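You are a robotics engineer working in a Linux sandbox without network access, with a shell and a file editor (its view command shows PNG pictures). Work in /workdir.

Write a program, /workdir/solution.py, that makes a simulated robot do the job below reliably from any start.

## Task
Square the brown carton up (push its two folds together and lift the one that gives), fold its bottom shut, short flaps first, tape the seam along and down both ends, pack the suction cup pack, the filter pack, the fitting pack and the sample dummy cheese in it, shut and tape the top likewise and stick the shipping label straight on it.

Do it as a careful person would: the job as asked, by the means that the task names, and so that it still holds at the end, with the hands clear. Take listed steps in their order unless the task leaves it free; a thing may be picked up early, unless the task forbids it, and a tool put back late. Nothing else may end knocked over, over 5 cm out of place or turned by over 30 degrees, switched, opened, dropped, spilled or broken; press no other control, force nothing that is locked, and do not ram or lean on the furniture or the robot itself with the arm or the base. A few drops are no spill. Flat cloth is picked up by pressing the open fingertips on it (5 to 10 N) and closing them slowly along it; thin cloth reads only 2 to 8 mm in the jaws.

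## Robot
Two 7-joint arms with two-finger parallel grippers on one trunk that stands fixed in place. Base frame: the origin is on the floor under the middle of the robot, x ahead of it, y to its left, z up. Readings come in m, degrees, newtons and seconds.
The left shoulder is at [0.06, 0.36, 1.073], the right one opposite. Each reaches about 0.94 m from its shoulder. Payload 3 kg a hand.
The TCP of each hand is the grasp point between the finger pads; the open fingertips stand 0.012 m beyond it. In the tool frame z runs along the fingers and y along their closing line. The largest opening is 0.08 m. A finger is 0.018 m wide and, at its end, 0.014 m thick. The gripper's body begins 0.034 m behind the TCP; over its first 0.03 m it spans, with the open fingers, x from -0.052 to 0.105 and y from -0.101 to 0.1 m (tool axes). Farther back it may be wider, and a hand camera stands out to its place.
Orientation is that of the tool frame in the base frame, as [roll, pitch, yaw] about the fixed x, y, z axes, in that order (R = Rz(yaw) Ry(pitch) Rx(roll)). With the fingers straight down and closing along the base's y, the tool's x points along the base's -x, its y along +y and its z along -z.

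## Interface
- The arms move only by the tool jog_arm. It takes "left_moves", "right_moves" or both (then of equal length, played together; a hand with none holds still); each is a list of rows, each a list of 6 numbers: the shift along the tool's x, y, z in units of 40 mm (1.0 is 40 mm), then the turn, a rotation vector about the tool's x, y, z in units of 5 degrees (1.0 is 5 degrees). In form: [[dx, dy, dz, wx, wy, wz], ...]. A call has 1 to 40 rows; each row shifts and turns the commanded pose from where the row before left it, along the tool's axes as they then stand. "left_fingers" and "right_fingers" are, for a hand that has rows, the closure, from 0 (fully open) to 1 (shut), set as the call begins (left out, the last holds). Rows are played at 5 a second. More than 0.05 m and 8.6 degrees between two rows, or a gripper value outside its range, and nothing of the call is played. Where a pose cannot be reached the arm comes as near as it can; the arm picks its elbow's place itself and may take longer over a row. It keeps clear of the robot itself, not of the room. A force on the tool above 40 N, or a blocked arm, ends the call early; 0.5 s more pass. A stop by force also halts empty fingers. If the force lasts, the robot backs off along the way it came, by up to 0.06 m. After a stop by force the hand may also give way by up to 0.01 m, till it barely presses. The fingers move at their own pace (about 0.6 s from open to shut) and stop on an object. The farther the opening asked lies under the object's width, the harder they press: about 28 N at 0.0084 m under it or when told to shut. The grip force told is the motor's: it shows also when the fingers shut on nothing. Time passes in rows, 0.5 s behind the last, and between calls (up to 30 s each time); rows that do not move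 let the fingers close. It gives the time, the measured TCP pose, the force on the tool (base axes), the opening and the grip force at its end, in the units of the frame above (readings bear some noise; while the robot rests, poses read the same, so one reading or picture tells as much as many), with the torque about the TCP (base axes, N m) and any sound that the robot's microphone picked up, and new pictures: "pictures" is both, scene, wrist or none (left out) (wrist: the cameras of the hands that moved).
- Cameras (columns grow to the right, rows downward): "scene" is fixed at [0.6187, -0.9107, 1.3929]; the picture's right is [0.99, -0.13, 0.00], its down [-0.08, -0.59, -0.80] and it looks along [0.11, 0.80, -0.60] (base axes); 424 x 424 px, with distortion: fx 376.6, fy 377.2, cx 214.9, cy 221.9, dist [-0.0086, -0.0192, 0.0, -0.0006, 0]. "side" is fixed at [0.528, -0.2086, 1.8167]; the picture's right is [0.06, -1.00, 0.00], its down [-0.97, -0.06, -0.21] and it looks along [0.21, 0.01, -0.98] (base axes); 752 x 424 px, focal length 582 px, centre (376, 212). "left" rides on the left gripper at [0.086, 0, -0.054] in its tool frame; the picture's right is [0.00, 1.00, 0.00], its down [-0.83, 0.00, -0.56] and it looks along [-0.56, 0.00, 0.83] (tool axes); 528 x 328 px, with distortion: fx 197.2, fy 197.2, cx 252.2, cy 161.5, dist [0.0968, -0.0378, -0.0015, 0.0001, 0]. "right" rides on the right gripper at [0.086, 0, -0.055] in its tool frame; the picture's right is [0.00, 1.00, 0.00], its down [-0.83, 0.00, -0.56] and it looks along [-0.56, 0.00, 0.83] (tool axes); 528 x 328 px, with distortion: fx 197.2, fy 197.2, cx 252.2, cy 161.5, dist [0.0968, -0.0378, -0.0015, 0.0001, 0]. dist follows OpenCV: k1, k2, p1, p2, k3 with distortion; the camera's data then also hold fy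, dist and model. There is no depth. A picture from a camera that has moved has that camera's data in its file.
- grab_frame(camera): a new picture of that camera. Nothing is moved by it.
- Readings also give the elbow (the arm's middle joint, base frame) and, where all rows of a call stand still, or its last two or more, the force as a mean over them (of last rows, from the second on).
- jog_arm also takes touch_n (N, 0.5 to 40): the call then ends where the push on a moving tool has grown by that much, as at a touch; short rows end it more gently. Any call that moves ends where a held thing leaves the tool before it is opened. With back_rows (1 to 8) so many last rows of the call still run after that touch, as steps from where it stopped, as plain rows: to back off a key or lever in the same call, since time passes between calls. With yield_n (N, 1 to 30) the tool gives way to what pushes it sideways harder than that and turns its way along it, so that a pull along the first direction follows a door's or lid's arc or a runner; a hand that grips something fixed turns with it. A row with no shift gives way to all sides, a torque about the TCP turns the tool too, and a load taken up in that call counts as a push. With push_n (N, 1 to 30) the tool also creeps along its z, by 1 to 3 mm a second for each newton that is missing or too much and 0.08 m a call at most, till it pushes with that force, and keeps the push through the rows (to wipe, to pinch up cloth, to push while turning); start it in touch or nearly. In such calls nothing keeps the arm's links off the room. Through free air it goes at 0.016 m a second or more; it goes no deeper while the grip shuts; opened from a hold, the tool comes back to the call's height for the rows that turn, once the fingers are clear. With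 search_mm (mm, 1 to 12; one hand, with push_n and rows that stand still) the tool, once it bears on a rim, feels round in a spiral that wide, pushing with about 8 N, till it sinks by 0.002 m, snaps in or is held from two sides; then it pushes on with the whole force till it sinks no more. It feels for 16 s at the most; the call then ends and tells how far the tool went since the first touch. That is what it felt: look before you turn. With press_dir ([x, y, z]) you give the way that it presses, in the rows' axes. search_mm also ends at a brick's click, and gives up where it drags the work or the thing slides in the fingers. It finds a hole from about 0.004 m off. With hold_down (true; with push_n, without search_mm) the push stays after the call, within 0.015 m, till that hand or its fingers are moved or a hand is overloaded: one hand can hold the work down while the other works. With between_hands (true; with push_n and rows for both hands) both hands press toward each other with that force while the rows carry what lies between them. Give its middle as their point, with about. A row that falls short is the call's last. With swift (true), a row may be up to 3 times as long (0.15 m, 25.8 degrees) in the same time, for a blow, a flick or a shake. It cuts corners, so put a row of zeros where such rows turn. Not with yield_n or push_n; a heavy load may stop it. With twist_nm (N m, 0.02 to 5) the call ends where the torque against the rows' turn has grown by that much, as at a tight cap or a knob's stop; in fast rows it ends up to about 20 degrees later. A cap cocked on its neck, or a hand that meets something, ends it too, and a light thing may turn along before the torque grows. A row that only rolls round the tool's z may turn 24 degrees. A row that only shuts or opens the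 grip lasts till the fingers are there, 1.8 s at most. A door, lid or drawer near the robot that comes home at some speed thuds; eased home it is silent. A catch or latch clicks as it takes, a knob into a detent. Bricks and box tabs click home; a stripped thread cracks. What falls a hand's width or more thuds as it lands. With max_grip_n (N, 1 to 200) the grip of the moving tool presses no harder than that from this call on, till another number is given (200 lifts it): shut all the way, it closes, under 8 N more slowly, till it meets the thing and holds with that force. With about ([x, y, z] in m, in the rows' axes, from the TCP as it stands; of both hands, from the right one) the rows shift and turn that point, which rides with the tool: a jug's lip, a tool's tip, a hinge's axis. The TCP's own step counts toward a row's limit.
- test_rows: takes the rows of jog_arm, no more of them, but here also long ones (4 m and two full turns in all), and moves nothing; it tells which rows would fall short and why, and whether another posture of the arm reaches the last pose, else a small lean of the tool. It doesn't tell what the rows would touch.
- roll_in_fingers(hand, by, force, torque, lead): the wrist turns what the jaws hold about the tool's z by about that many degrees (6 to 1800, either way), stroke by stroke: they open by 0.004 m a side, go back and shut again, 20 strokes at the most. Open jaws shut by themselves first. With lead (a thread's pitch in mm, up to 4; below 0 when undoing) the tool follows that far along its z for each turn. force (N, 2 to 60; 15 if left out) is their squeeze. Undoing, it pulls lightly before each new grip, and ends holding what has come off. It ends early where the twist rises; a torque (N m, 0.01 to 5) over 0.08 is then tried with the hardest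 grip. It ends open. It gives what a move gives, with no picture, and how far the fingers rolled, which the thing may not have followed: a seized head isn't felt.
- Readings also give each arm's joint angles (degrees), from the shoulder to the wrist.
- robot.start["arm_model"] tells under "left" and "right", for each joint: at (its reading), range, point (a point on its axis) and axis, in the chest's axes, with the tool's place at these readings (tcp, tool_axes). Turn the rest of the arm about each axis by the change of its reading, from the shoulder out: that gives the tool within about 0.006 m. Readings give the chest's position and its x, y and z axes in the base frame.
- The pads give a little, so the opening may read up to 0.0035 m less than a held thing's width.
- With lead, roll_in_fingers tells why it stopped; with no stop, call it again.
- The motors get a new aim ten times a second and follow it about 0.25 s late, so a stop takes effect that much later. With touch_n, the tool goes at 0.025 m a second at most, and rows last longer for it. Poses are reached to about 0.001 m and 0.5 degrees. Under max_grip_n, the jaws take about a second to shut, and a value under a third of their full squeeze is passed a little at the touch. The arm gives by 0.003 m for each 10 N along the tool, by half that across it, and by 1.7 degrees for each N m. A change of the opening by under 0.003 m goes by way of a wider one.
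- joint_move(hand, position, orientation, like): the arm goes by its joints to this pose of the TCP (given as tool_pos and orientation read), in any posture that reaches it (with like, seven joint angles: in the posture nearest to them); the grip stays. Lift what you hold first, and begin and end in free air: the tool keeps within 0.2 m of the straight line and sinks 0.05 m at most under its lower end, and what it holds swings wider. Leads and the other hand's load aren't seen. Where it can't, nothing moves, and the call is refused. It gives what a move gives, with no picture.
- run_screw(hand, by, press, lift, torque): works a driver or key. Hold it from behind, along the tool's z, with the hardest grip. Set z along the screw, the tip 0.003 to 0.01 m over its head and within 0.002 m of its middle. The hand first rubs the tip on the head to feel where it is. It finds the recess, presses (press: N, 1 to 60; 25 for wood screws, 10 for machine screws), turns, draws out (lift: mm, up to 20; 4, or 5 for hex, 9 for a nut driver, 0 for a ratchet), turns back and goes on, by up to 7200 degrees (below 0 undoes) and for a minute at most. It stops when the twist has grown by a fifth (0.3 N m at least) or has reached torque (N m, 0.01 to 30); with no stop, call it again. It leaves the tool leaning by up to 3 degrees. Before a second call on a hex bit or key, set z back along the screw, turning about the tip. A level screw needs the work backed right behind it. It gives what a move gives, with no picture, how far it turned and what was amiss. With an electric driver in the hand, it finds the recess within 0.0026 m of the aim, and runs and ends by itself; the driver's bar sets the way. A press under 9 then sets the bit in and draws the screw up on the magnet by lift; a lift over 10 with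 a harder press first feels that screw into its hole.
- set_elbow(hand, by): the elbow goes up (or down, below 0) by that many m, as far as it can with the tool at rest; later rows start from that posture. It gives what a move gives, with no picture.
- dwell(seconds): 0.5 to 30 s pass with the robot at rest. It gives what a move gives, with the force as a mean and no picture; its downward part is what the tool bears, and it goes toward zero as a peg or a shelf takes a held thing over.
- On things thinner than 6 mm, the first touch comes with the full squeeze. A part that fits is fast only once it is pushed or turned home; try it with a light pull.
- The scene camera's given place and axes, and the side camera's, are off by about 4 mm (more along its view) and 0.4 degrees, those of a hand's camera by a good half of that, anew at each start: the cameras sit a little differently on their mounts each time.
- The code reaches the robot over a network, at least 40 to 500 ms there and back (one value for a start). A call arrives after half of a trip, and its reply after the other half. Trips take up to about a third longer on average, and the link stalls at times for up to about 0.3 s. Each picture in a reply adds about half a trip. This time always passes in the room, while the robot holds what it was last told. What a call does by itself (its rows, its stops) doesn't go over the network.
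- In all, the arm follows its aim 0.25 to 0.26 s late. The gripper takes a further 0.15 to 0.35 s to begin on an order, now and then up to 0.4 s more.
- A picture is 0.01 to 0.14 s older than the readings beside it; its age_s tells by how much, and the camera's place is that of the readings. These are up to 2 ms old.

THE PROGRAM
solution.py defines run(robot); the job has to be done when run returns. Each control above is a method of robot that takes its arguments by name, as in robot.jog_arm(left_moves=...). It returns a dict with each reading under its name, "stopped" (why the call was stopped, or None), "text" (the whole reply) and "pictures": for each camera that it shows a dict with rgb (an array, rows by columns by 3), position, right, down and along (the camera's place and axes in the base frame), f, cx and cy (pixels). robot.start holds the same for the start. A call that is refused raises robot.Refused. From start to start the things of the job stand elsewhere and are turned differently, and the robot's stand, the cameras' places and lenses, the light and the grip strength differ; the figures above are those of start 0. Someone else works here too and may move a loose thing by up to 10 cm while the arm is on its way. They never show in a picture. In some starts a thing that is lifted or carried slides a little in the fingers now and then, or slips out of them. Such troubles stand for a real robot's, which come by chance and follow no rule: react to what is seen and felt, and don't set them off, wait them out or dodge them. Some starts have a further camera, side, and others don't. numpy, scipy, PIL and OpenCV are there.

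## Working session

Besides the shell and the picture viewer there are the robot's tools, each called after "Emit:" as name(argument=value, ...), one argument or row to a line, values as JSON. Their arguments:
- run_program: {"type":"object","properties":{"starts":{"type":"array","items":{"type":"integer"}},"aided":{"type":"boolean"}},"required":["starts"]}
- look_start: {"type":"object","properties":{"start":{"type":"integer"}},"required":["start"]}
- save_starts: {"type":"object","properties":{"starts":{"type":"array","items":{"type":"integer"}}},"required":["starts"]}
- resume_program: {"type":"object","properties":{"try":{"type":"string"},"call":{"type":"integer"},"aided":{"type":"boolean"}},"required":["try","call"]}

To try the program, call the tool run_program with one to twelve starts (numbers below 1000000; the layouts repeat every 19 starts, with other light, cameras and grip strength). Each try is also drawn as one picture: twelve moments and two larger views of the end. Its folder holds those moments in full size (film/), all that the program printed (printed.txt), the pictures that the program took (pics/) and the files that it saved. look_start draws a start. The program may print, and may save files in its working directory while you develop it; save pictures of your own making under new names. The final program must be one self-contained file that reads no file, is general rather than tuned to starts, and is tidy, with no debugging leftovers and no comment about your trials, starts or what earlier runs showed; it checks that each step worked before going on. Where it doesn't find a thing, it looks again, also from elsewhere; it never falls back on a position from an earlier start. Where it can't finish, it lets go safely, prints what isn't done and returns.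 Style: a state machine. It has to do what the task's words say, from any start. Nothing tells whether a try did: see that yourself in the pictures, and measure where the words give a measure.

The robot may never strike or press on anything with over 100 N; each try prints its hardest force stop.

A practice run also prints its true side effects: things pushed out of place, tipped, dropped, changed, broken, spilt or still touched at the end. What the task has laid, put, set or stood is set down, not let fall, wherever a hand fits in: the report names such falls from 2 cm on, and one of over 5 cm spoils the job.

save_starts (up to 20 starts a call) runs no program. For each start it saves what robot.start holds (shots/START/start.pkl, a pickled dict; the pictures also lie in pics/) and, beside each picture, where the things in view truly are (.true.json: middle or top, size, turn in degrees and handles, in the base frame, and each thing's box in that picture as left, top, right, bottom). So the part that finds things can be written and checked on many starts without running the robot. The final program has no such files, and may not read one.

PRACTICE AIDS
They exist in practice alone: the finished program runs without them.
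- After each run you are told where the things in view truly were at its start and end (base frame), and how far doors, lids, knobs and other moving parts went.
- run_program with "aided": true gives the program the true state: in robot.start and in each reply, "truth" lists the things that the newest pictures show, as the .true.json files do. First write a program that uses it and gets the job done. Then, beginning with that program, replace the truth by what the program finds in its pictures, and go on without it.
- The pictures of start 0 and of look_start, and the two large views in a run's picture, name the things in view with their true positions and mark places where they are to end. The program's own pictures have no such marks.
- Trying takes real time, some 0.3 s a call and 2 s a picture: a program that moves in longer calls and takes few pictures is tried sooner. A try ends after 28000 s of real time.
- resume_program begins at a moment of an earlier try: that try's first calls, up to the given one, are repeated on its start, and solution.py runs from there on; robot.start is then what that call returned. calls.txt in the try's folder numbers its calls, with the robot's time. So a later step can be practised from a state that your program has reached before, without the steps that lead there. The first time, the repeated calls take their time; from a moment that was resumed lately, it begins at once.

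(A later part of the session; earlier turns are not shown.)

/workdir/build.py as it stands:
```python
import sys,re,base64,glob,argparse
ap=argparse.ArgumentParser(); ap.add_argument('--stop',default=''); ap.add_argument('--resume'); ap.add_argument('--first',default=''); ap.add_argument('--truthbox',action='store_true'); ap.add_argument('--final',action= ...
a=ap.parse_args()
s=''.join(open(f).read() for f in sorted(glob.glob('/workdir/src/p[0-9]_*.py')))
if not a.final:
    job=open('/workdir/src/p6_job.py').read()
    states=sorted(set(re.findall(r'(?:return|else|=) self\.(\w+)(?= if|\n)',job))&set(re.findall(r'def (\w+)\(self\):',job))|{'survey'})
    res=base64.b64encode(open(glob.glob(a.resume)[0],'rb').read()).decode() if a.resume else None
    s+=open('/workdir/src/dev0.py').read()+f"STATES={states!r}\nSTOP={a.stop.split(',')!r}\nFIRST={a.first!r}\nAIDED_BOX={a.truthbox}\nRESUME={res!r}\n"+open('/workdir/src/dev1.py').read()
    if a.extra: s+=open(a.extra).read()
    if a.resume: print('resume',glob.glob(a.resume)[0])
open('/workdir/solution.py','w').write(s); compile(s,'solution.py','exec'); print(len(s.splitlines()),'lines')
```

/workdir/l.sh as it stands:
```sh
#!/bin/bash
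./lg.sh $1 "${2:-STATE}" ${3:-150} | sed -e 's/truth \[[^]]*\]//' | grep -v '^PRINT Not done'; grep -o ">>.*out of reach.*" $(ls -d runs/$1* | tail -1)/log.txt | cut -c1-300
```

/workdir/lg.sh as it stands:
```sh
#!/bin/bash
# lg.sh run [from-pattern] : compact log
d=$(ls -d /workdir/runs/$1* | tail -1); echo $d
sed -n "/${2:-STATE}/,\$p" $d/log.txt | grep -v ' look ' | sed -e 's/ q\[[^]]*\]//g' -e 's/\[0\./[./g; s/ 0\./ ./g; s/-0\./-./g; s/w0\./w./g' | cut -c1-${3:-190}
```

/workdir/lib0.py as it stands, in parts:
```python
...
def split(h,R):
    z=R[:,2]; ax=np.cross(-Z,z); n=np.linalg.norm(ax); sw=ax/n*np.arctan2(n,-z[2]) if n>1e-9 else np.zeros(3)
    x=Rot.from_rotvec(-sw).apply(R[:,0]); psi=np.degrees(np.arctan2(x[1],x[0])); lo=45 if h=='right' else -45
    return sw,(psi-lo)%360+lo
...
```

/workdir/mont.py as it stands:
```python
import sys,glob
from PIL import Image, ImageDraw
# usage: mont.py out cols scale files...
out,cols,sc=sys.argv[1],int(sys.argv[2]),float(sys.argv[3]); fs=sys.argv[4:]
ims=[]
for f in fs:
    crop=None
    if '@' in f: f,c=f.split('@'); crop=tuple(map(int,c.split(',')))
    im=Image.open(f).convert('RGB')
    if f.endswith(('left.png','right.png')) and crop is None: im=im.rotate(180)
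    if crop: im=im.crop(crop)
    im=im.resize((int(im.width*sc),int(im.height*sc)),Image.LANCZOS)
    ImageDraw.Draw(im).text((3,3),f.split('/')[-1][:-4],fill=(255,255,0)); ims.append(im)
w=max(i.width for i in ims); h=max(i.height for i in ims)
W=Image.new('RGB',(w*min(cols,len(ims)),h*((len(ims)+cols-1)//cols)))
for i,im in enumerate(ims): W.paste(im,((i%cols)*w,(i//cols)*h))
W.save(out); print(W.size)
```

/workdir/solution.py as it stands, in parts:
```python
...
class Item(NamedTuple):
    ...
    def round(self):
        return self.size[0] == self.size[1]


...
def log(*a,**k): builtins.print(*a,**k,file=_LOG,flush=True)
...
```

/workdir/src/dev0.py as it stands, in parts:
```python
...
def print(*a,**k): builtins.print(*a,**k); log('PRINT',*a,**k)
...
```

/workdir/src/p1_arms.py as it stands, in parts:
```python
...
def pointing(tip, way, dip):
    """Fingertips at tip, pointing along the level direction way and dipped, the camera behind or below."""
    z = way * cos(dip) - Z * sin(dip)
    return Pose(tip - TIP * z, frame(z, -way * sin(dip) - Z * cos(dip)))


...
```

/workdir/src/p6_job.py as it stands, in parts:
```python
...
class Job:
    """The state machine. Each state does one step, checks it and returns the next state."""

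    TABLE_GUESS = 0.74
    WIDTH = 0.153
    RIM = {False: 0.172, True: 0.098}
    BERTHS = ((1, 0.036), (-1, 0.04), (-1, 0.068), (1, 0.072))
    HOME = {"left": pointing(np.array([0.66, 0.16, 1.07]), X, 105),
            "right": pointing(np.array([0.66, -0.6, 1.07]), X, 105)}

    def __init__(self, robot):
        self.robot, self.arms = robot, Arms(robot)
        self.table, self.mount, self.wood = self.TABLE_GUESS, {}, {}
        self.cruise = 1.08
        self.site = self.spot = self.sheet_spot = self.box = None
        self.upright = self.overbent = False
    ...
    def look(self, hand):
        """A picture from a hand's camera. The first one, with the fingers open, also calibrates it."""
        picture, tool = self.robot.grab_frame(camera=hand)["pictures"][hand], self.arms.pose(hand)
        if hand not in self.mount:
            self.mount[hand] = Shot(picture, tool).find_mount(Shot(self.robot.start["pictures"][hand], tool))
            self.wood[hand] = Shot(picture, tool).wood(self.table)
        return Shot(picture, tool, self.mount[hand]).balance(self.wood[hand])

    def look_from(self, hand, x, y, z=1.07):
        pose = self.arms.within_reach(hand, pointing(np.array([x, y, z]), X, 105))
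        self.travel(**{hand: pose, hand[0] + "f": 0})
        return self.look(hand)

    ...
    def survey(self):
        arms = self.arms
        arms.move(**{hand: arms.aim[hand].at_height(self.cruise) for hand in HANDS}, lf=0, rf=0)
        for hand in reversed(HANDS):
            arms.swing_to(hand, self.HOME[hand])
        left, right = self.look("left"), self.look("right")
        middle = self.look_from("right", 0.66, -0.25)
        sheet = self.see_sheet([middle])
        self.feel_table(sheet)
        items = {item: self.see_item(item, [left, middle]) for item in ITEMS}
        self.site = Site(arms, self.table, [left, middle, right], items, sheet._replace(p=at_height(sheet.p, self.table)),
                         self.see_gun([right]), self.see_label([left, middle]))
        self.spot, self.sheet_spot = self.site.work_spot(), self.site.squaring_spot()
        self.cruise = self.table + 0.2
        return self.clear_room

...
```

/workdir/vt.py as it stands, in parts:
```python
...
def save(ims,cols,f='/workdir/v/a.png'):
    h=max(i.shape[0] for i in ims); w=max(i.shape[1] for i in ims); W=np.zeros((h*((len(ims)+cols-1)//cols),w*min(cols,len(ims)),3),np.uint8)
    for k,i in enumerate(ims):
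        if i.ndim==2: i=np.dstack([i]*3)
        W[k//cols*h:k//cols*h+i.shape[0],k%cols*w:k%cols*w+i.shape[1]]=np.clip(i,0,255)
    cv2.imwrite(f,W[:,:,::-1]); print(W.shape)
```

```bash
cd /workdir; ./l.sh 043
```

```text
/workdir/runs/043_start2
STATE tape_seam call 83 t=253
# 84 tape_seam:1348 t=262 R[.770 -.210 1.196] F[-0 -0 -4] w.0218
# 85 tape_seam:1348 t=263 R[.816 -.210 1.153] F[1 -0 -3] w.0218
    roller -.0145 tilt 41.0 88
# 87 tape_seam:1354 t=265 R[.817 -.209 1.153] F[0 0 -4] w.0218
    roller .0005 tilt 37.024933957226345 91
# 89 tape_seam:1357 t=268 R[.816 -.208 1.075] F[-0 0 -4] w.0218
# 90 touch:1338 t=270 R[.799 -.209 1.075] F[1 -1 -4] w.0217 >>heard: rip STOP touch
# 91 tape_seam:1361 t=275 R[.780 -.207 1.141] F[0 0 -4] w.0221 >>heard: rip, rip
# 92 touch:1338 t=277 R[.780 -.206 1.135] F[-0 0 -3] w.0221 >>heard: rip STOP touch
# 93 tape_seam:1366 t=278 R[.786 -.208 1.135] F[-0 1 -1] w.0221
# 94 bearing:1343 t=280 R[.785 -.208 1.135] F[-0 0 0] w.0221
# 95 tape_seam:1366 t=281 R[.765 -.208 1.135] F[1 1 4] w.0221
# 96 bearing:1343 t=282 R[.765 -.208 1.135] F[0 -0 3] w.0221
# 97 tape_seam:1366 t=284 R[.739 -.208 1.135] F[2 -1 6] w.0221 >>heard: rip
# 98 bearing:1343 t=286 R[.739 -.208 1.135] F[1 0 4] w.0221
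# 99 tape_seam:1366 t=287 R[.716 -.209 1.135] F[2 1 3] w.0221 >>heard: rip
# 100 bearing:1343 t=289 R[.716 -.209 1.135] F[2 1 5] w.0221
# 101 tape_seam:1371 t=294 L[.691 -.142 .929] F[-1 1 7] w.0564
# 102 tape_seam:1373 t=296 L[.691 -.143 .929] F[-2 2 13] w.0564
# 103 tape_seam:1375 t=298 R[.671 -.209 1.132] F[1 0 4] w.0221 >>heard: rip, rip
# 104 bearing:1343 t=300 R[.670 -.209 1.132] F[0 0 2] w.0221
# 105 tape_seam:1375 t=303 R[.609 -.211 1.123] F[0 -1 4] w.0221 >>heard: rip
# 106 bearing:1343 t=304 R[.609 -.211 1.123] F[1 1 3] w.0221
# 107 tape_seam:1375 t=307 R[.545 -.210 1.109] F[-0 0 2] w.0221 >>heard: rip, rip
# 108 bearing:1343 t=308 R[.545 -.211 1.109] F[1 1 2] w.0221
# 109 tape_seam:1375 t=311 R[.498 -.213 1.096] F[-1 0 -1] w.0221 >>heard: rip, rip
# 110 bearing:1343 t=312 R[.498 -.213 1.096] F[-0 0 -1] w.0221
# 111 tape_seam:1375 t=315 R[.458 -.212 1.077] F[1 0 2] w.0218 >>heard: rip
# 112 bearing:1343 t=316 R[.457 -.212 1.077] F[-0 1 3] w.0218
# 113 tape_seam:1375 t=318 R[.436 -.213 1.069] F[-1 0 2] w.0218
# 114 bearing:1343 t=319 R[.436 -.213 1.069] F[-0 1 1] w.0218
# 116 tape_seam:1379 t=324 R[.412 -.213 1.028] F[-0 0 -4] w.0220
# 117 touch:1338 t=325 R[.423 -.213 1.028] F[-0 -0 -4] w.0221 STOP touch
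# 118 tape_seam:1382 t=329 R[.424 -.215 1.000] F[-3 -0 -3] w.0224 >>heard: rip
# 119 tape_seam:1388 t=331 R[.443 -.215 1.017] F[-2 2 -3] w.0225
# 120 tape_seam:1388 t=333 R[.461 -.214 1.030] F[-2 1 -4] w.0225 >>heard: snap
# 121 tape_seam:1392 t=335 R[.421 -.214 1.030] F[-0 0 -5] w.0225
# 122 tape_seam:1394 t=336 L[.689 -.123 .970] F[-0 -0 -0] w.0564
STATE return_gun call 122 t=336
# 123 return_gun:1401 t=344 R[.686 -.614 .808] F[-1 0 -3] w.0223
# 124 return_gun:1403 t=347 R[.684 -.615 .769] F[1 -1 -3] w.0221 STOP touch
# 125 return_gun:1405 t=349 R[.684 -.614 .769] F[-1 -1 -1] w.0558
# 126 return_gun:1407 t=351 R[.685 -.614 .870] F[1 -1 -1] w.0558
# 127 travel:939 t=357 L[.662 .160 1.081] F[-1 -1 -0] w.0564 R[.662 -.601 1.082] F[-1 -0 0] w.0558
# 128 travel:939 t=358 R[.664 -.599 1.082] F[-0 -0 0] w.0798
    find gun (array([ .6584, -.6172,  .7398]), np.float64(9.7), .78) ([[.657, -.619, .769]], 10.0)
STATE check_tape call 129 t=358
# 130 travel:939 t=363 R[.694 -.209 1.093] F[-0 -0 0] w.0798
    truebox [ .6935 -.211   .9118] yaw 1.0 skew -1.5 | [.693, -.288, .864] yaw 1.0 tilt 90 bb=90 bt=0 bw=92 fb=90 ft=2 lb=90 lw=88 rb=90 rw=88
STATE turn_over call 131 t=363
# 132 travel:939 t=369 L[.694 -.098 .874] F[0 0 0] w.0802 R[.694 -.323 .874] F[0 -0 -0] w.0798
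# 133 turn_over:1427 t=371 L[.692 -.118 .871] F[1 0 -1] w.0802 R[.695 -.305 .873] F[-0 -1 0] w.0798 STOP touch
# 134 turn_over:1438 t=380 L[.693 -.120 .966] F[-1 4 -0] w.0802 R[.696 -.302 .966] F[1 -5 0] w.0799
# 135 turn_over:1438 t=384 L[.692 -.117 .817] F[0 5 0] w.0802 R[.696 -.304 .818] F[-1 -4 -1] w.0799
# 136 turn_over:1441 t=387 L[.692 -.117 .802] F[0 4 0] w.0802 R[.696 -.304 .801] F[0 -2 -0] w.0799 STOP touch
# 137 turn_over:1443 t=388 L[.690 -.080 .801] F[-1 1 -0] w.0802 R[.697 -.344 .801] F[0 0 0] w.0798
# 138 travel:939 t=393 L[.664 .162 1.082] F[-0 0 0] w.0802 R[.663 -.596 1.083] F[0 0 0] w.0798
# 139 travel:939 t=397 R[.696 -.212 1.019] F[-0 0 -0] w.0798
    truebox [ .6925 -.2105  .8378] yaw 1.0 skew 1.5 | [.696, -.287, .79] yaw -179.0 tilt 90 bb=90 bt=0 bw=92 fb=90 ft=1 lt=0 lw=88 rt=0 rw=88
STATE spread_flaps_top call 140 t=397
# 141 travel:939 t=402 L[.675 -.155 .934] F[-0 0 -1] w.0477 R[.679 -.267 .935] F[0 2 0] w.0477
# 142 reach_in:954 t=404 L[.678 -.157 .899] F[0 -0 -0] w.0477 R[.678 -.265 .900] F[-0 -1 0] w.0479
# 143 spread_flaps:1250 t=408 L[.675 -.079 .837] F[-0 1 6] w.0478 R[.681 -.344 .836] F[0 0 6] w.0476
# 144 spread_flaps:1253 t=410 L[.674 -.079 .912] F[-1 -0 0] w.0479 R[.682 -.343 .912] F[1 -0 0] w.0480
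STATE pack_top call 144 t=410
END t=410 calls 144
```

```bash
cd /workdir; rm -f v/a.png; python3 mont.py v/a.png 3 1 $(ls runs/043_start2/pics/*_left.png | tail -2) $(ls runs/043_start2/pics/*_right.png | tail -2); python3 build.py --truthbox --resume 'runs/043_start2/state_144*'
```

```text
(1584, 656)
resume runs/043_start2/state_144_pack_top.pkl
1696 lines
```

View /workdir/v/a.png

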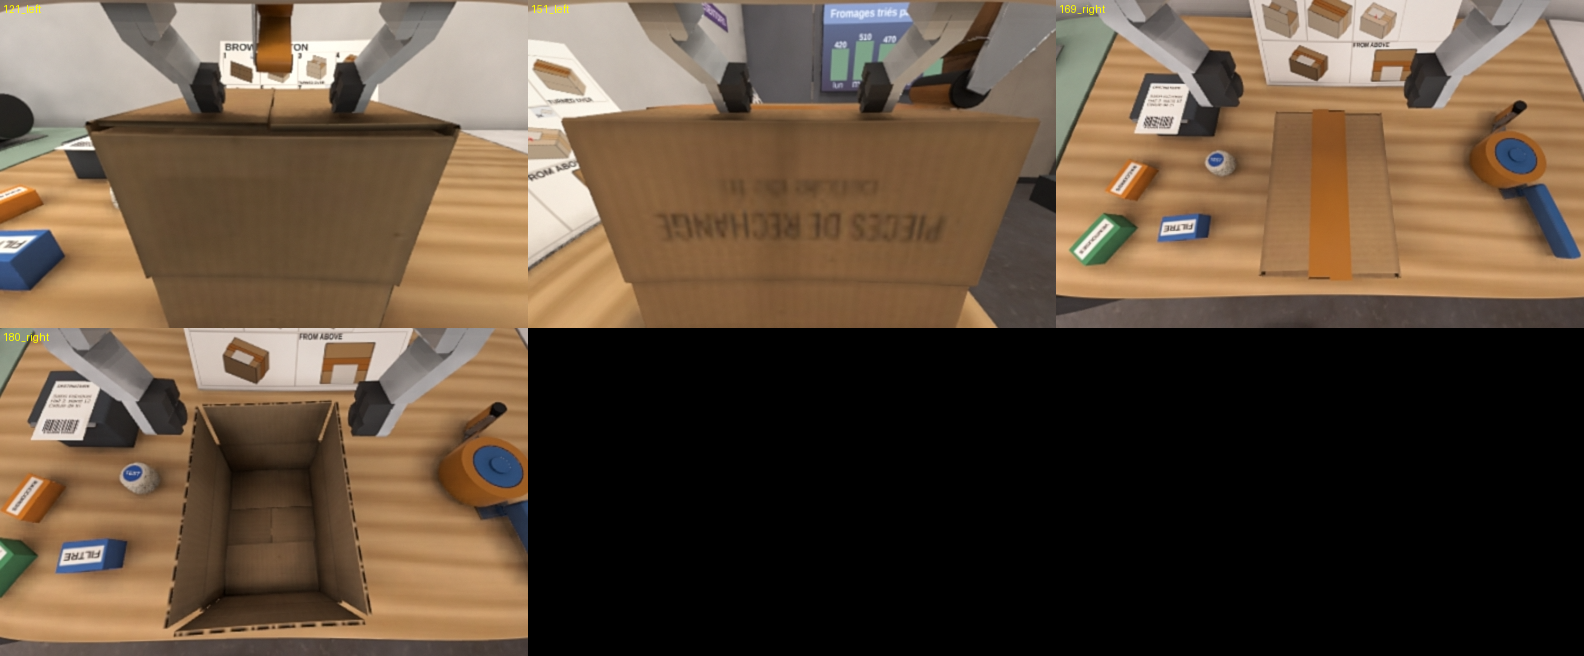

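Emit:
resume_program(
  try="043_start2",
  call=144,
  aided=true,
)

```text
start 2: the program ran to its end; ended at 421 s after 5 calls; force stops 0; side effects: none; picture: runs/044_start2/film.png
truly, at the start (base frame, m): brown carton middle [0.665, -0.135, 0.742], turned -91.0 degrees; suction cup pack middle [0.629, 0.198, 0.758], turned 148.0 degrees; brown carton inside top [0.623, -0.134, 0.818], turned -91.0 degrees; filter pack middle [0.646, 0.057, 0.76], turned 95.0 degrees; fitting pack middle [0.74, 0.186, 0.754], turned 160.0 degrees; sample dummy cheese middle [0.776, 0.021, 0.758], turned -95.0 degrees; shipping label middle [0.87, 0.115, 0.815], turned -90.0 degrees; brown carton back bottom flap middle [0.576, -0.283, 0.751], turned to 0.0 degrees (shut 90.0, open 0.0); brown carton right bottom flap middle [0.579, -0.313, 0.744], turned to -0.0 degrees (shut 90.0, open 0.0); brown carton front bottom flap middle [0.579, -0.133, 0.742], turned to 0.0 degrees (shut 90.0, open 0.0); brown carton left bottom flap middle [0.584, -0.103, 0.748], turned to 0.0 degrees (shut 90.0, open 0.0); brown carton back wall middle [0.662, -0.285, 0.751], turned to 178.0 degrees (shut 90.0, open 0.0); brown carton right wall middle [0.662, -0.315, 0.744], turned to 2.0 degrees (shut 90.0, open 0.0); brown carton left wall middle [0.666, -0.105, 0.748], turned to 2.0 degrees (shut 90.0, open 0.0); brown carton back top flap middle [0.749, -0.287, 0.751], turned to 0.0 degrees (shut 90.0, open 0.0); brown carton right top flap middle [0.744, -0.317, 0.744], turned to -0.0 degrees (shut 90.0, open 0.0)
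truly, at the end (base frame, m): brown carton middle [0.702, -0.289, 0.79], turned -179.0 degrees; suction cup pack middle [0.629, 0.198, 0.758], turned 148.0 degrees; brown carton inside top [0.701, -0.212, 0.748], turned -179.0 degrees; filter pack middle [0.646, 0.057, 0.76], turned 95.0 degrees; fitting pack middle [0.74, 0.186, 0.754], turned 160.0 degrees; sample dummy cheese middle [0.776, 0.021, 0.758], turned -95.0 degrees; shipping label middle [0.87, 0.115, 0.815], turned -90.0 degrees; brown carton back top flap middle [0.695, -0.108, 0.865], turned to -45.8 degrees (shut 90.0, open 0.0); brown carton back wall middle [0.695, -0.135, 0.79], turned to 91.5 degrees (shut 90.0, open 0.0); brown carton right top flap middle [0.592, -0.214, 0.872], turned to 0.0 degrees (shut 90.0, open 0.0); brown carton left top flap middle [0.806, -0.21, 0.872], turned to -0.0 degrees (shut 90.0, open 0.0); brown carton right wall middle [0.592, -0.214, 0.79], turned to 88.5 degrees (shut 90.0, open 0.0); brown carton back bottom flap middle [0.696, -0.173, 0.742], turned to 90.0 degrees (shut 90.0, open 0.0); brown carton right bottom flap middle [0.63, -0.213, 0.746], turned to 89.8 degrees (shut 90.0, open 0.0); brown carton left wall middle [0.806, -0.21, 0.79], turned to 88.5 degrees (shut 90.0, open 0.0); label feeder middle [0.896, 0.115, 0.777], turned -90.0 degrees
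truly, parts that move: brown carton back bottom flap turns from 90 (shut) to 0 (open) degrees: 0 at the start, 0 to 90.3 on the way, 90 at the end; brown carton right bottom flap turns from 90 (shut) to 0 (open) degrees: -0 at the start, -0 to 90 on the way, 89.8 at the end; brown carton front bottom flap turns from 90 (shut) to 0 (open) degrees: 0 at the start, 0 to 90.3 on the way, 90.1 at the end; brown carton left bottom flap turns from 90 (shut) to 0 (open) degrees: 0 at the start, 0 to 90 on the way, 89.8 at the end; brown carton back wall turns from 90 (shut) to 0 (open) degrees: 178 at the start, 91.5 to 178 on the way, 91.5 at the end; brown carton right wall turns from 90 (shut) to 0 (open) degrees: 2 at the start, 2 to 88.5 on the way, 88.5 at the end; brown carton left wall turns from 90 (shut) to 0 (open) degrees: 2 at the start, 2 to 88.5 on the way, 88.5 at the end; brown carton back top flap turns from 90 (shut) to 0 (open) degrees: 0 at the start, -92 to 0 on the way, -45.8 at the end
pack: a pose was out of reach
Not done: pack the suction cup pack; pack the filter pack; pack the fitting pack; pack the sample dummy cheese; shut and tape its top; stick the label on
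```

```bash
cd /workdir; ./l.sh 044 STATE 130 | grep -v "bearing\|travel:"
```

```text
/workdir/runs/044_start2
STATE pack_top call 144 t=409
    truebox [ .6985 -.212   .8378] yaw 1.0 skew 1.5 | [.702, -.289, .79] yaw -179.0 tilt 90 bb=90 bt=-46 bw=92 fb=90 ft=-46 lt=0 l
PRINT pack: a pose was out of reach
END t=421 calls 149
>>right hand out of reach, approached as far as the arm can: row 8 (row 8: the arm would meet the other arm; short by 0.014 m and 1.0 degrees)
```

```bash
cd /workdir; python3 - <<'E'
f='src/p6_job.py'; s=open(f).read()
def rep(a,b):
    global s
    assert s.count(a)==1,(s.count(a),a); s=s.replace(a,b)
rep('pointing(np.array([0.66, 0.16, 1.07]), X, 105),','pointing(np.array([0.44, 0.5, 1.1]), X, 105),')
rep('''        left, right = self.look("left"), self.look("right")
''','''        right, left = self.look("right"), self.look_from("left", 0.66, 0.16)
''')
open(f,'w').write(s)
E
python3 build.py --truthbox --resume 'runs/043_start2/state_144*'
```

```text
resume runs/043_start2/state_144_pack_top.pkl
1696 lines
```

Emit:
resume_program(
  try="043_start2",
  call=144,
  aided=true,
)

```text
start 2: the program ran to its end; ended at 812 s after 156 calls; force stops 0; side effects: sp gun is still touched; picture: runs/045_start2/film.png
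truly, at the start (base frame, m): brown carton middle [0.665, -0.135, 0.742], turned -91.0 degrees; suction cup pack middle [0.629, 0.198, 0.758], turned 148.0 degrees; brown carton inside top [0.623, -0.134, 0.818], turned -91.0 degrees; filter pack middle [0.646, 0.057, 0.76], turned 95.0 degrees; fitting pack middle [0.74, 0.186, 0.754], turned 160.0 degrees; sample dummy cheese middle [0.776, 0.021, 0.758], turned -95.0 degrees; shipping label middle [0.87, 0.115, 0.815], turned -90.0 degrees; brown carton back bottom flap middle [0.576, -0.283, 0.751], turned to 0.0 degrees (shut 90.0, open 0.0); brown carton right bottom flap middle [0.579, -0.313, 0.744], turned to -0.0 degrees (shut 90.0, open 0.0); brown carton front bottom flap middle [0.579, -0.133, 0.742], turned to 0.0 degrees (shut 90.0, open 0.0); brown carton left bottom flap middle [0.584, -0.103, 0.748], turned to 0.0 degrees (shut 90.0, open 0.0); brown carton back wall middle [0.662, -0.285, 0.751], turned to 178.0 degrees (shut 90.0, open 0.0); brown carton right wall middle [0.662, -0.315, 0.744], turned to 2.0 degrees (shut 90.0, open 0.0); brown carton left wall middle [0.666, -0.105, 0.748], turned to 2.0 degrees (shut 90.0, open 0.0); brown carton back top flap middle [0.749, -0.287, 0.751], turned to 0.0 degrees (shut 90.0, open 0.0); brown carton right top flap middle [0.744, -0.317, 0.744], turned to -0.0 degrees (shut 90.0, open 0.0)
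truly, at the end (base frame, m): brown carton middle [0.7, -0.292, 0.79], turned -180.0 degrees; suction cup pack middle [0.743, -0.212, 0.765], turned 180.0 degrees; brown carton inside top [0.7, -0.216, 0.748], turned -180.0 degrees; filter pack middle [0.661, -0.215, 0.767], turned -179.0 degrees; fitting pack middle [0.656, -0.215, 0.801], turned 180.0 degrees; sample dummy cheese middle [0.734, -0.214, 0.801], turned -132.0 degrees; shipping label middle [0.87, 0.115, 0.815], turned -90.0 degrees; brown carton back top flap middle [0.696, -0.177, 0.838], turned to 90.2 degrees (shut 90.0, open 0.0); blue tape gun middle [0.455, -0.384, 1.001], turned -1.0 degrees; brown carton back wall middle [0.695, -0.139, 0.79], turned to 91.5 degrees (shut 90.0, open 0.0); brown carton right top flap middle [0.629, -0.215, 0.834], turned to 89.9 degrees (shut 90.0, open 0.0); brown carton left top flap middle [0.766, -0.216, 0.834], turned to 89.9 degrees (shut 90.0, open 0.0); brown carton front top flap middle [0.7, -0.254, 0.838], turned to 90.2 degrees (shut 90.0, open 0.0); brown carton back bottom flap middle [0.696, -0.177, 0.742], turned to 90.0 degrees (shut 90.0, open 0.0); brown carton right wall middle [0.591, -0.216, 0.79], turned to 88.5 degrees (shut 90.0, open 0.0); brown carton left wall middle [0.805, -0.215, 0.79], turned to 88.5 degrees (shut 90.0, open 0.0)
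truly, parts that move: brown carton back bottom flap turns from 90 (shut) to 0 (open) degrees: 0 at the start, 0 to 90 on the way, 90 at the end; brown carton right bottom flap turns from 90 (shut) to 0 (open) degrees: -0 at the start, -0 to 89.8 on the way, 89.7 at the end; brown carton front bottom flap turns from 90 (shut) to 0 (open) degrees: 0 at the start, 0 to 90.1 on the way, 90 at the end; brown carton left bottom flap turns from 90 (shut) to 0 (open) degrees: 0 at the start, 0 to 89.8 on the way, 89.7 at the end; brown carton back wall turns from 90 (shut) to 0 (open) degrees: 178 at the start, 91.5 to 178 on the way, 91.5 at the end; brown carton right wall turns from 90 (shut) to 0 (open) degrees: 2 at the start, 2 to 88.5 on the way, 88.5 at the end; brown carton left wall turns from 90 (shut) to 0 (open) degrees: 2 at the start, 2 to 88.5 on the way, 88.5 at the end; brown carton back top flap turns from 90 (shut) to 0 (open) degrees: 0 at the start, -63.8 to 90.3 on the way, 90.2 at the end
return_gun: a pose was out of reach
Not done: shut and tape its top; stick the label on
```

```bash
cd /workdir; ./l.sh 045 STATE 130 | grep -v "bearing\|travel:"
```

```text
/workdir/runs/045_start2
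STATE pack_top call 144 t=409
# 146 go_home:950 t=416 L[.443 .500 1.111] F[-0 0 -2] w.0480
    truebox [ .6985 -.212   .8378] yaw 1.0 skew 1.5 | [.702, -.289, .79] yaw -179.0 tilt 90 bb=90 bt=-46 bw=92 fb=90 ft=-46 lt=0 l
# 149 go_home:950 t=421 L[.443 .500 1.112] F[1 -0 -1] w.0480
    find suction cup pack at .630 .198 yaw 148 score .85 err 1.0 .0 mm .3 deg
# 152 travel_down:1071 t=428 R[.625 .203 .810] F[0 -0 0] w.0678
# 153 reach_in:954 t=430 R[.624 .200 .776] F[1 -0 -0] w.0678
# 154 pick:1065 t=432 R[.624 .201 .776] F[-1 -0 -0] w.0450
# 155 pick:1067 t=433 R[.625 .201 .839] F[1 1 -1] w.0449
# 157 pack:1476 t=439 R[.736 -.211 .922] F[2 1 -0] w.0449
# 158 pack:1478 t=445 R[.738 -.209 .814] F[0 -0 7] w.0449 STOP touch
# 159 pack:1481 t=448 R[.738 -.209 .817] F[-0 -1 3] w.0578
# 160 pack:1483 t=450 R[.733 -.213 .931] F[0 0 0] w.0578
STATE pack_top call 160 t=450
# 161 go_home:950 t=451 L[.443 .500 1.111] F[-1 -1 0] w.0480
    truebox [ .6985 -.212   .8378] yaw 1.0 skew 1.5 | [.702, -.289, .79] yaw -179.0 tilt 90 bb=90 bt=-46 bw=92 fb=90 ft=-46 lt=0 l
# 164 go_home:950 t=455 L[.443 .500 1.111] F[0 0 1] w.0480
    find filter pack at .645 .057 yaw 95 score .79 err -1.0 .0 mm .0 deg
# 167 travel_down:1071 t=462 R[.645 .051 .813] F[-0 1 -0] w.0636
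# 168 reach_in:954 t=464 R[.644 .051 .781] F[0 1 -0] w.0636
# 169 pick:1065 t=466 R[.644 .051 .781] F[-0 -0 -0] w.0410
# 170 pick:1067 t=467 R[.646 .052 .842] F[-0 -0 0] w.0410
# 172 pack:1476 t=472 R[.661 -.211 .923] F[-0 -0 0] w.0410
# 173 pack:1478 t=479 R[.663 -.213 .814] F[-2 -1 9] w.0410 STOP touch
# 174 pack:1481 t=482 R[.664 -.212 .817] F[-0 -0 2] w.0541
# 175 pack:1483 t=484 R[.661 -.212 .932] F[-0 0 -0] w.0541
STATE pack_top call 175 t=484
    find fitting pack at .740 .185 yaw 160 score .82 err .0 -1.0 mm .0 deg
# 179 travel_down:1071 t=499 L[.739 .184 .792] F[-1 -0 0] w.0662
# 180 reach_in:954 t=501 L[.739 .184 .759] F[-1 -1 -0] w.0662
# 181 pick:1065 t=503 L[.740 .184 .760] F[-1 -0 -0] w.0437
# 182 pick:1067 t=504 L[.740 .186 .820] F[-1 0 -1] w.0437
# 184 shift_item:1088 t=510 L[.672 .121 .759] F[1 0 0] w.0437 STOP touch
# 185 shift_item:1089 t=512 L[.672 .121 .759] F[1 -1 -1] w.0660
# 186 shift_item:1098 t=514 L[.672 .121 .850] F[0 -0 -0] w.0660
# 187 shift_item:1099 t=515 L[.672 .121 .850] F[0 0 1] w.0798
    find fitting pack at .671 .121 yaw 153 score .82 err -1.0 .0 mm .3 deg
STATE pack_top call 188 t=515
# 190 go_home:950 t=522 L[.443 .500 1.112] F[0 1 -1] w.0798
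    truebox [ .698  -.212   .8378] yaw 1.0 skew 1.5 | [.701, -.289, .79] yaw -179.0 tilt 90 bb=90 bt=-46 bw=92 fb=90 ft=-46 lt=0 l
# 193 go_home:950 t=527 L[.443 .500 1.112] F[-0 1 0] w.0798
    find fitting pack at .672 .120 yaw 153 score .82 err -.0 -1.0 mm .3 deg
# 196 travel_down:1071 t=536 R[.677 .117 .797] F[0 -0 0] w.0658
# 197 reach_in:954 t=538 R[.678 .117 .764] F[-0 -0 0] w.0658
# 198 pick:1065 t=540 R[.678 .117 .764] F[-0 0 0] w.0438
# 199 pick:1067 t=542 R[.676 .117 .825] F[1 -1 -1] w.0438
# 201 pack:1476 t=547 R[.661 -.213 .922] F[0 -0 -2] w.0438
# 202 pack:1478 t=552 R[.663 -.213 .816] F[0 1 9] w.0438
# 203 pack:1481 t=555 R[.664 -.213 .817] F[-0 0 2] w.0557
# 204 pack:1483 t=557 R[.661 -.213 .931] F[-0 0 0] w.0557
STATE pack_top call 204 t=557
    find sample dummy cheese at .776 .020 yaw 0 score .80 err .0 -1.0 mm 5.0 deg
# 208 travel_down:1071 t=575 L[.775 .020 .808] F[0 0 1] w.0718
# 209 reach_in:954 t=577 L[.775 .017 .775] F[1 0 -0] w.0718
# 210 pick:1065 t=579 L[.775 .017 .775] F[-1 0 -0] w.0448
# 211 pick:1067 t=581 L[.774 .019 .834] F[0 -0 -1] w.0448
# 213 shift_item:1088 t=586 L[.707 .058 .775] F[0 0 -0] w.0448 STOP touch
# 214 shift_item:1089 t=588 L[.707 .058 .775] F[-1 -0 -0] w.0723
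# 215 shift_item:1098 t=590 L[.708 .057 .866] F[0 -0 0] w.0723
# 216 shift_item:1099 t=592 L[.708 .057 .866] F[-1 0 -1] w.0798
    find sample dummy cheese at .709 .062 yaw 0 score .80 err .0 1.0 mm 12.0 deg
STATE pack_top call 217 t=592
# 219 go_home:950 t=599 L[.443 .500 1.111] F[-0 -0 0] w.0798
    truebox [ .698  -.212   .8378] yaw 1.0 skew 1.5 | [.701, -.289, .79] yaw -179.0 tilt 90 bb=90 bt=-46 bw=92 fb=90 ft=-46 lt=0 l
# 222 go_home:950 t=605 L[.443 .500 1.112] F[0 -1 0] w.0798
    find sample dummy cheese at .709 .062 yaw 0 score .79 err .0 1.0 mm 12.0 deg
# 225 travel_down:1071 t=611 R[.709 .060 .799] F[-0 0 0] w.0717
# 226 reach_in:954 t=613 R[.709 .061 .768] F[-0 -0 -0] w.0717
# 227 pick:1065 t=615 R[.709 .061 .768] F[-0 -0 -1] w.0464
# 228 pick:1067 t=616 R[.709 .062 .828] F[0 -0 -2] w.0464
# 230 pack:1476 t=621 R[.736 -.211 .923] F[0 -0 0] w.0464
# 231 pack:1478 t=627 R[.735 -.211 .816] F[-1 0 11] w.0464
# 232 pack:1481 t=630 R[.735 -.210 .817] F[0 0 1] w.0617
# 233 pack:1483 t=632 R[.734 -.212 .929] F[-1 -0 0] w.0617
STATE pack_top call 233 t=632
STATE fold_short_flaps_top call 233 t=632
# 234 go_home:950 t=633 L[.443 .500 1.112] F[0 -0 -0] w.0798
    truebox [ .698  -.212   .8378] yaw 1.0 skew 1.5 | [.701, -.289, .79] yaw -179.0 tilt 90 bb=90 bt=-46 bw=92 fb=90 ft=-46 lt=0 l
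# 237 fold_short_flaps:1265 t=641 L[.540 -.213 .883] F[1 0 -0] w.0560 R[.825 -.211 .979] F[0 -0 0] w.0556
# 238 fold_short_flaps:1266 t=642 R[.824 -.210 .927] F[-1 0 0] w.0556
# 239 reach_in:954 t=644 L[.564 -.215 .884] F[-0 0 -1] w.0560 R[.826 -.209 .891] F[0 0 1] w.0556
# 240 fold_short_flaps:1269 t=648 L[.622 -.212 .849] F[-1 0 4] w.0560 R[.765 -.212 .848] F[-2 -1 6] w.0556
# 241 wait:259 t=661 L[.622 -.212 .848] F[0 0 3] w.0560 R[.765 -.212 .848] F[-2 -0 6] w.0556
     -180.0 90 bt=-46 bw=92 ft=-46 lb=90 lt=91 lw=88 rb=90 rt=93 rw=88
# 243 fold_short_flaps:1273 t=664 L[.564 -.213 .884] F[0 -1 -1] w.0560 R[.825 -.210 .920] F[0 -0 1] w.0557
# 244 fold_short_flaps:1274 t=667 L[.534 .005 .884] F[0 -1 -0] w.0560
STATE fold_long_flaps_top call 244 t=667
# 246 go_home:950 t=673 L[.443 .500 1.111] F[0 -0 1] w.0560
    truebox [ .697  -.214   .8378] yaw .0 skew 1.5 | [.699, -.291, .79] yaw -180.0 tilt 90 bb=90 bt=-46 bw=92 fb=90 ft=-46 lt=53 l
# 250 reach_in:954 t=684 R[.697 -.258 .844] F[1 -0 6] w.0793
# 251 fold_down:1304 t=687 L[.717 -.141 .896] F[1 2 2] w.0241
# 252 fold_down:1305 t=691 L[.717 -.177 .856] F[1 1 5] w.0239
# 253 fold_long_flaps:1291 t=694 R[.736 -.384 .861] F[0 1 0] w.0797
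# 254 fold_down:1304 t=697 R[.738 -.289 .896] F[-0 -2 2] w.0238
# 255 fold_down:1305 t=701 R[.738 -.253 .856] F[-0 -2 5] w.0238
# 256 fold_long_flaps:1294 t=707 L[.609 -.214 .858] F[-2 -1 4] w.0558
# 257 fold_long_flaps:1295 t=710 L[.608 -.214 .854] F[-3 2 14] w.0556
# 258 fold_long_flaps:1299 t=714 R[.737 -.215 .987] F[-1 -1 -1] w.0801
    truebox [ .697  -.2135  .8378] yaw .0 skew 1.5 | [.699, -.29, .79] yaw -180.0 tilt 90 bb=90 bt=90 bw=92 fb=90 ft=90 lt=90 rb=9
STATE take_gun_top call 259 t=714
    find gun (array([ .6586, -.6187,  .7398]), np.float64(10.0), .83) ([[.657, -.62, .769]], 10.0)
# 262 travel_down:1071 t=722 R[.683 -.615 .802] F[-1 1 1] w.0560
# 263 reach_in:954 t=725 R[.685 -.615 .770] F[-0 0 0] w.0560
# 264 take_gun:1320 t=727 R[.685 -.614 .769] F[-1 -0 0] w.0215
# 265 take_gun:1323 t=732 R[.686 -.614 .908] F[1 0 -4] w.0215
STATE tape_seam_top call 265 t=732
# 266 tape_seam:1348 t=741 R[.821 -.214 1.080] F[1 0 -5] w.0215
    roller -.0005 tilt 41.0 90
# 268 tape_seam:1357 t=744 R[.820 -.213 1.000] F[-0 -0 -4] w.0215
# 269 touch:1338 t=746 R[.803 -.214 1.001] F[1 1 -4] w.0215 >>heard: rip STOP touch
# 270 tape_seam:1361 t=751 R[.784 -.213 1.067] F[0 1 -4] w.0215 >>heard: rip, rip
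# 271 touch:1338 t=753 R[.784 -.214 1.061] F[0 0 -4] w.0215 >>heard: rip STOP touch
# 272 tape_seam:1366 t=754 R[.789 -.214 1.061] F[-1 -0 1] w.0215
# 274 tape_seam:1366 t=757 R[.768 -.212 1.061] F[1 1 4] w.0215 >>heard: rip
# 276 tape_seam:1366 t=760 R[.743 -.213 1.061] F[1 0 5] w.0215 >>heard: rip
# 278 tape_seam:1366 t=763 R[.721 -.213 1.061] F[0 -0 3] w.0215 >>heard: rip
# 280 tape_seam:1371 t=769 L[.696 -.143 .855] F[-1 3 6] w.0560
# 281 tape_seam:1373 t=772 L[.696 -.144 .855] F[-2 5 10] w.0560
# 282 tape_seam:1375 t=774 R[.677 -.213 1.058] F[1 -0 2] w.0215 >>heard: rip
# 284 tape_seam:1375 t=779 R[.614 -.214 1.050] F[0 -1 -1] w.0215 >>heard: rip, rip
# 286 tape_seam:1375 t=783 R[.552 -.214 1.036] F[-1 -0 2] w.0215 >>heard: rip
# 288 tape_seam:1375 t=787 R[.501 -.213 1.021] F[0 0 1] w.0215 >>heard: rip, rip
# 290 tape_seam:1375 t=791 R[.462 -.214 1.004] F[0 1 0] w.0215 >>heard: rip
# 292 tape_seam:1375 t=794 R[.440 -.213 .996] F[0 -1 2] w.0215
# 295 tape_seam:1379 t=800 R[.416 -.213 .953] F[1 -0 -4] w.0215
# 296 touch:1338 t=802 R[.428 -.214 .952] F[-1 -1 -5] w.0219 >>heard: rip STOP touch
# 297 tape_seam:1382 t=806 R[.430 -.213 .926] F[-3 -0 -4] w.0221 >>heard: rip, rip, snap, rip
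# 298 tape_seam:1392 t=807 R[.390 -.213 .926] F[-0 0 -4] w.0221
# 299 tape_seam:1394 t=808 L[.694 -.127 .896] F[-0 -0 -0] w.0560
STATE return_gun_top call 299 t=808
# 300 return_gun:1401 t=812 R[.391 -.385 1.025] F[-0 -1 -4] w.0220 >>right hand out of reach, approached as far as the arm can: ro
PRINT return_gun: a pose was out of reach
END t=812 calls 300
>>right hand out of reach, approached as far as the arm can: row 11 (row 11: joint 5, 6 at its end (1 is at the shoulder); short by 0.004 m and 0.0 degrees) >>heard: snap
```

```bash
cd /workdir; grep "^# 146\|^# 149\|^# 297\|^# 298\|^# 300\|^# 145" runs/045_start2/log.txt | cut -c1-200; rm -f v/a.png; python3 - <<'E'
from PIL import Image
import glob
f=Image.open('runs/045_start2/film.png'); print(f.size)
P=sorted(glob.glob('runs/045_start2/pics/*_right.png'))
W=Image.new('RGB',(1280,400+328)); W.paste(f.crop((0,600,1280,1000)),(0,0)); W.paste(Image.open(P[-5]).rotate(180),(0,400)); W.paste(Image.open(P[-3]).rotate(180),(528,400)); W.save('v/a.png'); print(P[-6:])
E
```

```text
# 145 travel:939 t=414 L[0.444 0.500 1.128] F[0 0 -0] w0.0480 q[10 -19 -25 126 -11 86 -10]
# 146 go_home:950 t=416 L[0.443 0.500 1.111] F[-0 0 -2] w0.0480 q[-18 -17 1 129 -5 82 -17]
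# 149 go_home:950 t=421 L[0.443 0.500 1.112] F[1 -0 -1] w0.0480 q[-18 -17 0 129 -5 82 -16]
# 297 tape_seam:1382 t=806 R[0.430 -0.213 0.926] F[-3 -0 -4] w0.0221 q[-1 -10 9 167 122 54 -39] >>heard: rip, rip, snap, rip
# 298 tape_seam:1392 t=807 R[0.390 -0.213 0.926] F[-0 0 -4] w0.0221 q[11 -17 -2 174 124 52 -42]
# 300 return_gun:1401 t=812 R[0.391 -0.385 1.025] F[-0 -1 -4] w0.0220 q[58 -76 -82 146 165 -33 -131] >>right hand out of reach, approached as far as the arm can: row 11 (row 11: joint 5, 6 at its end 
(1280, 1000)
['runs/045_start2/pics/271_right.png', 'runs/045_start2/pics/274_right.png', 'runs/045_start2/pics/287_right.png', 'runs/045_start2/pics/299_right.png', 'runs/045_start2/pics/311_right.png', 'runs/045_start2/pics/313_right.png']
```

View /workdir/v/a.png

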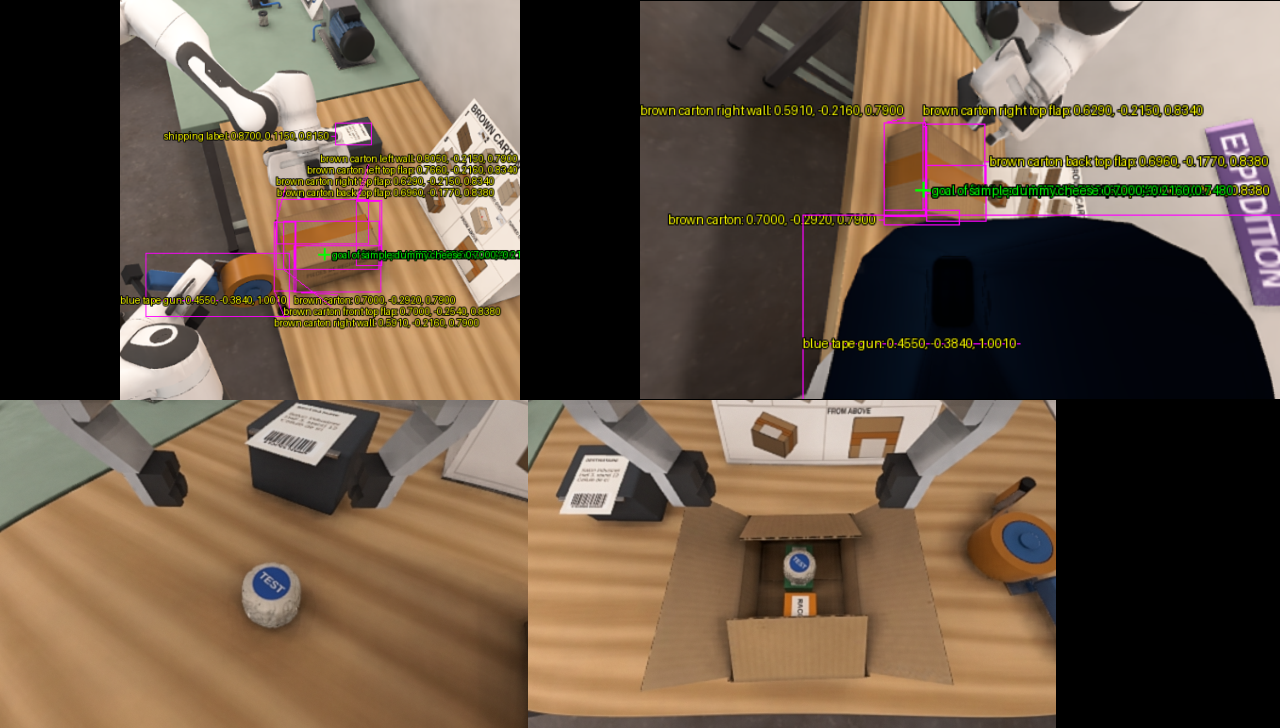

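```bash
cd /workdir; rm -f v/a.png; python3 - <<'E'
from PIL import Image, ImageDraw
W=Image.new('RGB',(7*280,3*200))
for s in range(19):
    im=Image.open(f'shots/{s}/pics/000_scene.png').crop((0,0,424,300)).resize((280,200)); ImageDraw.Draw(im).text((2,2),str(s),fill='yellow'); W.paste(im,(s%7*280,s//7*200))
W.save('v/a.png')
E
```

```text
(no output)
```

View /workdir/v/a.png

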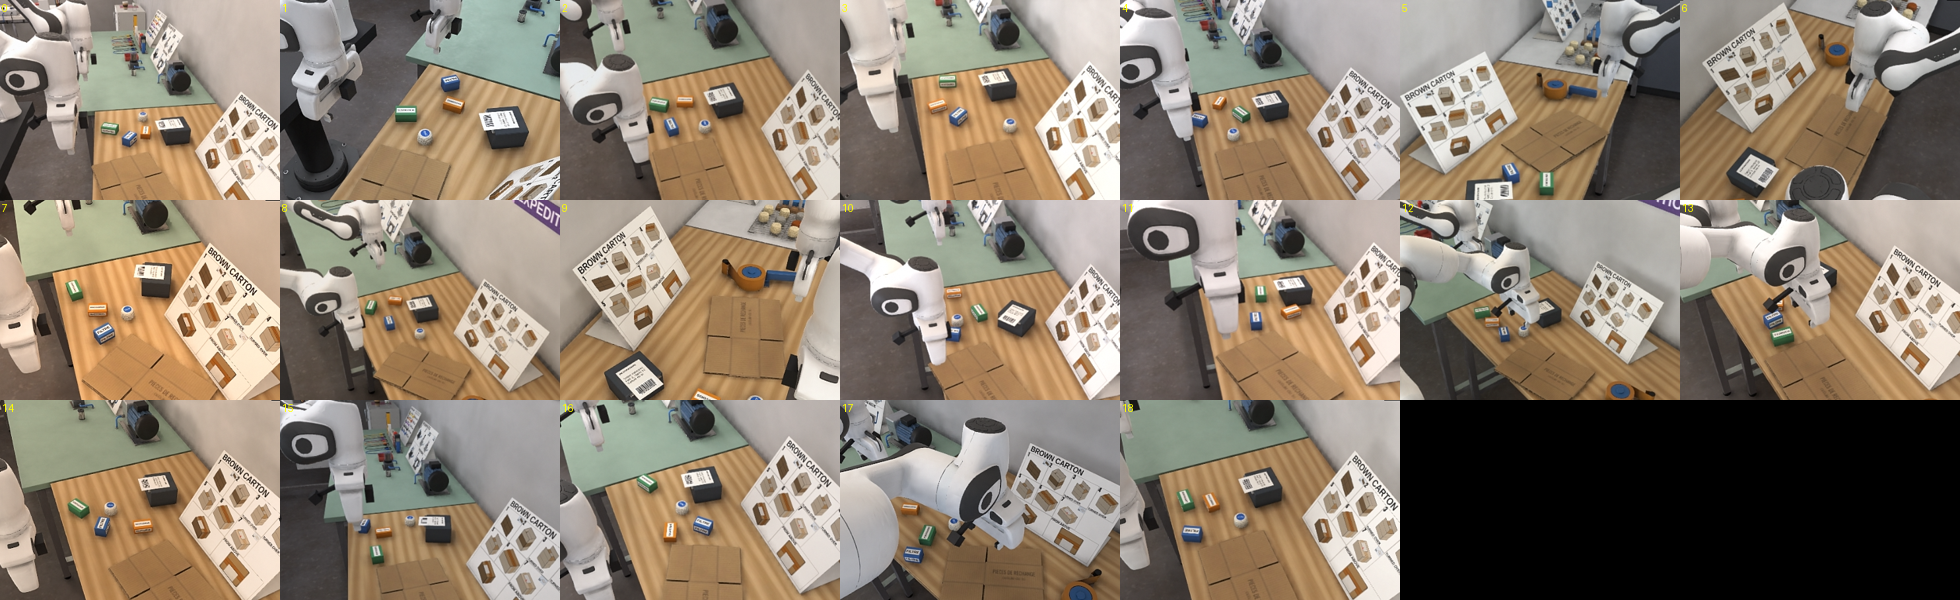

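```bash
cd /workdir; for r in 040 043 045; do python3 - <<E
import glob,os,re
d=glob.glob('runs/$r*')[0]; T={int(m[1]):(m[0],int(m[2])) for m in re.findall(r'STATE (\S+) call (\d+) t=(\d+)',open(d+'/log.txt').read())}
F=sorted((os.path.getmtime(f),int(f.split('state_')[1][:3])) for f in glob.glob(d+'/state_*'))
print(d,'solution.py at',round(os.path.getmtime(d+'/solution.py')-F[0][0]),'film at',round(os.path.getmtime(d+'/film.png')-F[0][0]))
print(' | '.join('%s sim %d real %d'%(T[a[1]][0],T[b[1]][1]-T[a[1]][1],b[0]-a[0]) for a,b in zip(F,F[1:])))
E
done; nproc; ps aux --sort=-%cpu | head -5 | cut -c1-150
```

```text
runs/040_start2 solution.py at -3 film at -1797890276
square_up sim 27 real 53 | stand_up sim 28 real 53 | true_up sim 44 real 82 | true_up sim 9 real 13 | spread_flaps sim 14 real 20 | fold_short_flaps sim 31 real 46 | fold_long_flaps sim 42 real 64
runs/043_start2 solution.py at -40 film at -1797891468
tape_seam sim 83 real 197 | return_gun sim 22 real 26 | check_tape sim 5 real 6 | turn_over sim 34 real 47 | spread_flaps_top sim 13 real 19
runs/045_start2 solution.py at -4 film at -1797892330
pack_top sim 41 real 59 | pack_top sim 34 real 48 | pack_top sim 31 real 35 | pack_top sim 42 real 57 | pack_top sim 35 real 39 | pack_top sim 40 real 45 | fold_short_flaps_top sim 0 real 0 | fold_short_flaps_top sim 35 real 59 | fold_long_flaps_top sim 47 real 78 | take_gun_top sim 18 real 44 | tape_seam_top sim 76 real 241
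2
USER       PID %CPU %MEM    VSZ   RSS TTY      STAT START   TIME COMMAND
agent     6441 33.3  0.1   7112  4192 ?        R    23:00   0:00 ps aux --sort=-%cpu
root         1  0.5  0.3  67600 13364 ?        S<Ll 17:40   1:36 /process_api --firecracker-init --addr 0.0.0.0:2024 --max-ws-buffer-size 32768 --bloc
root      6429  0.0  0.0      0     0 ?        I    23:00   0:00 [kdamond.0]
```

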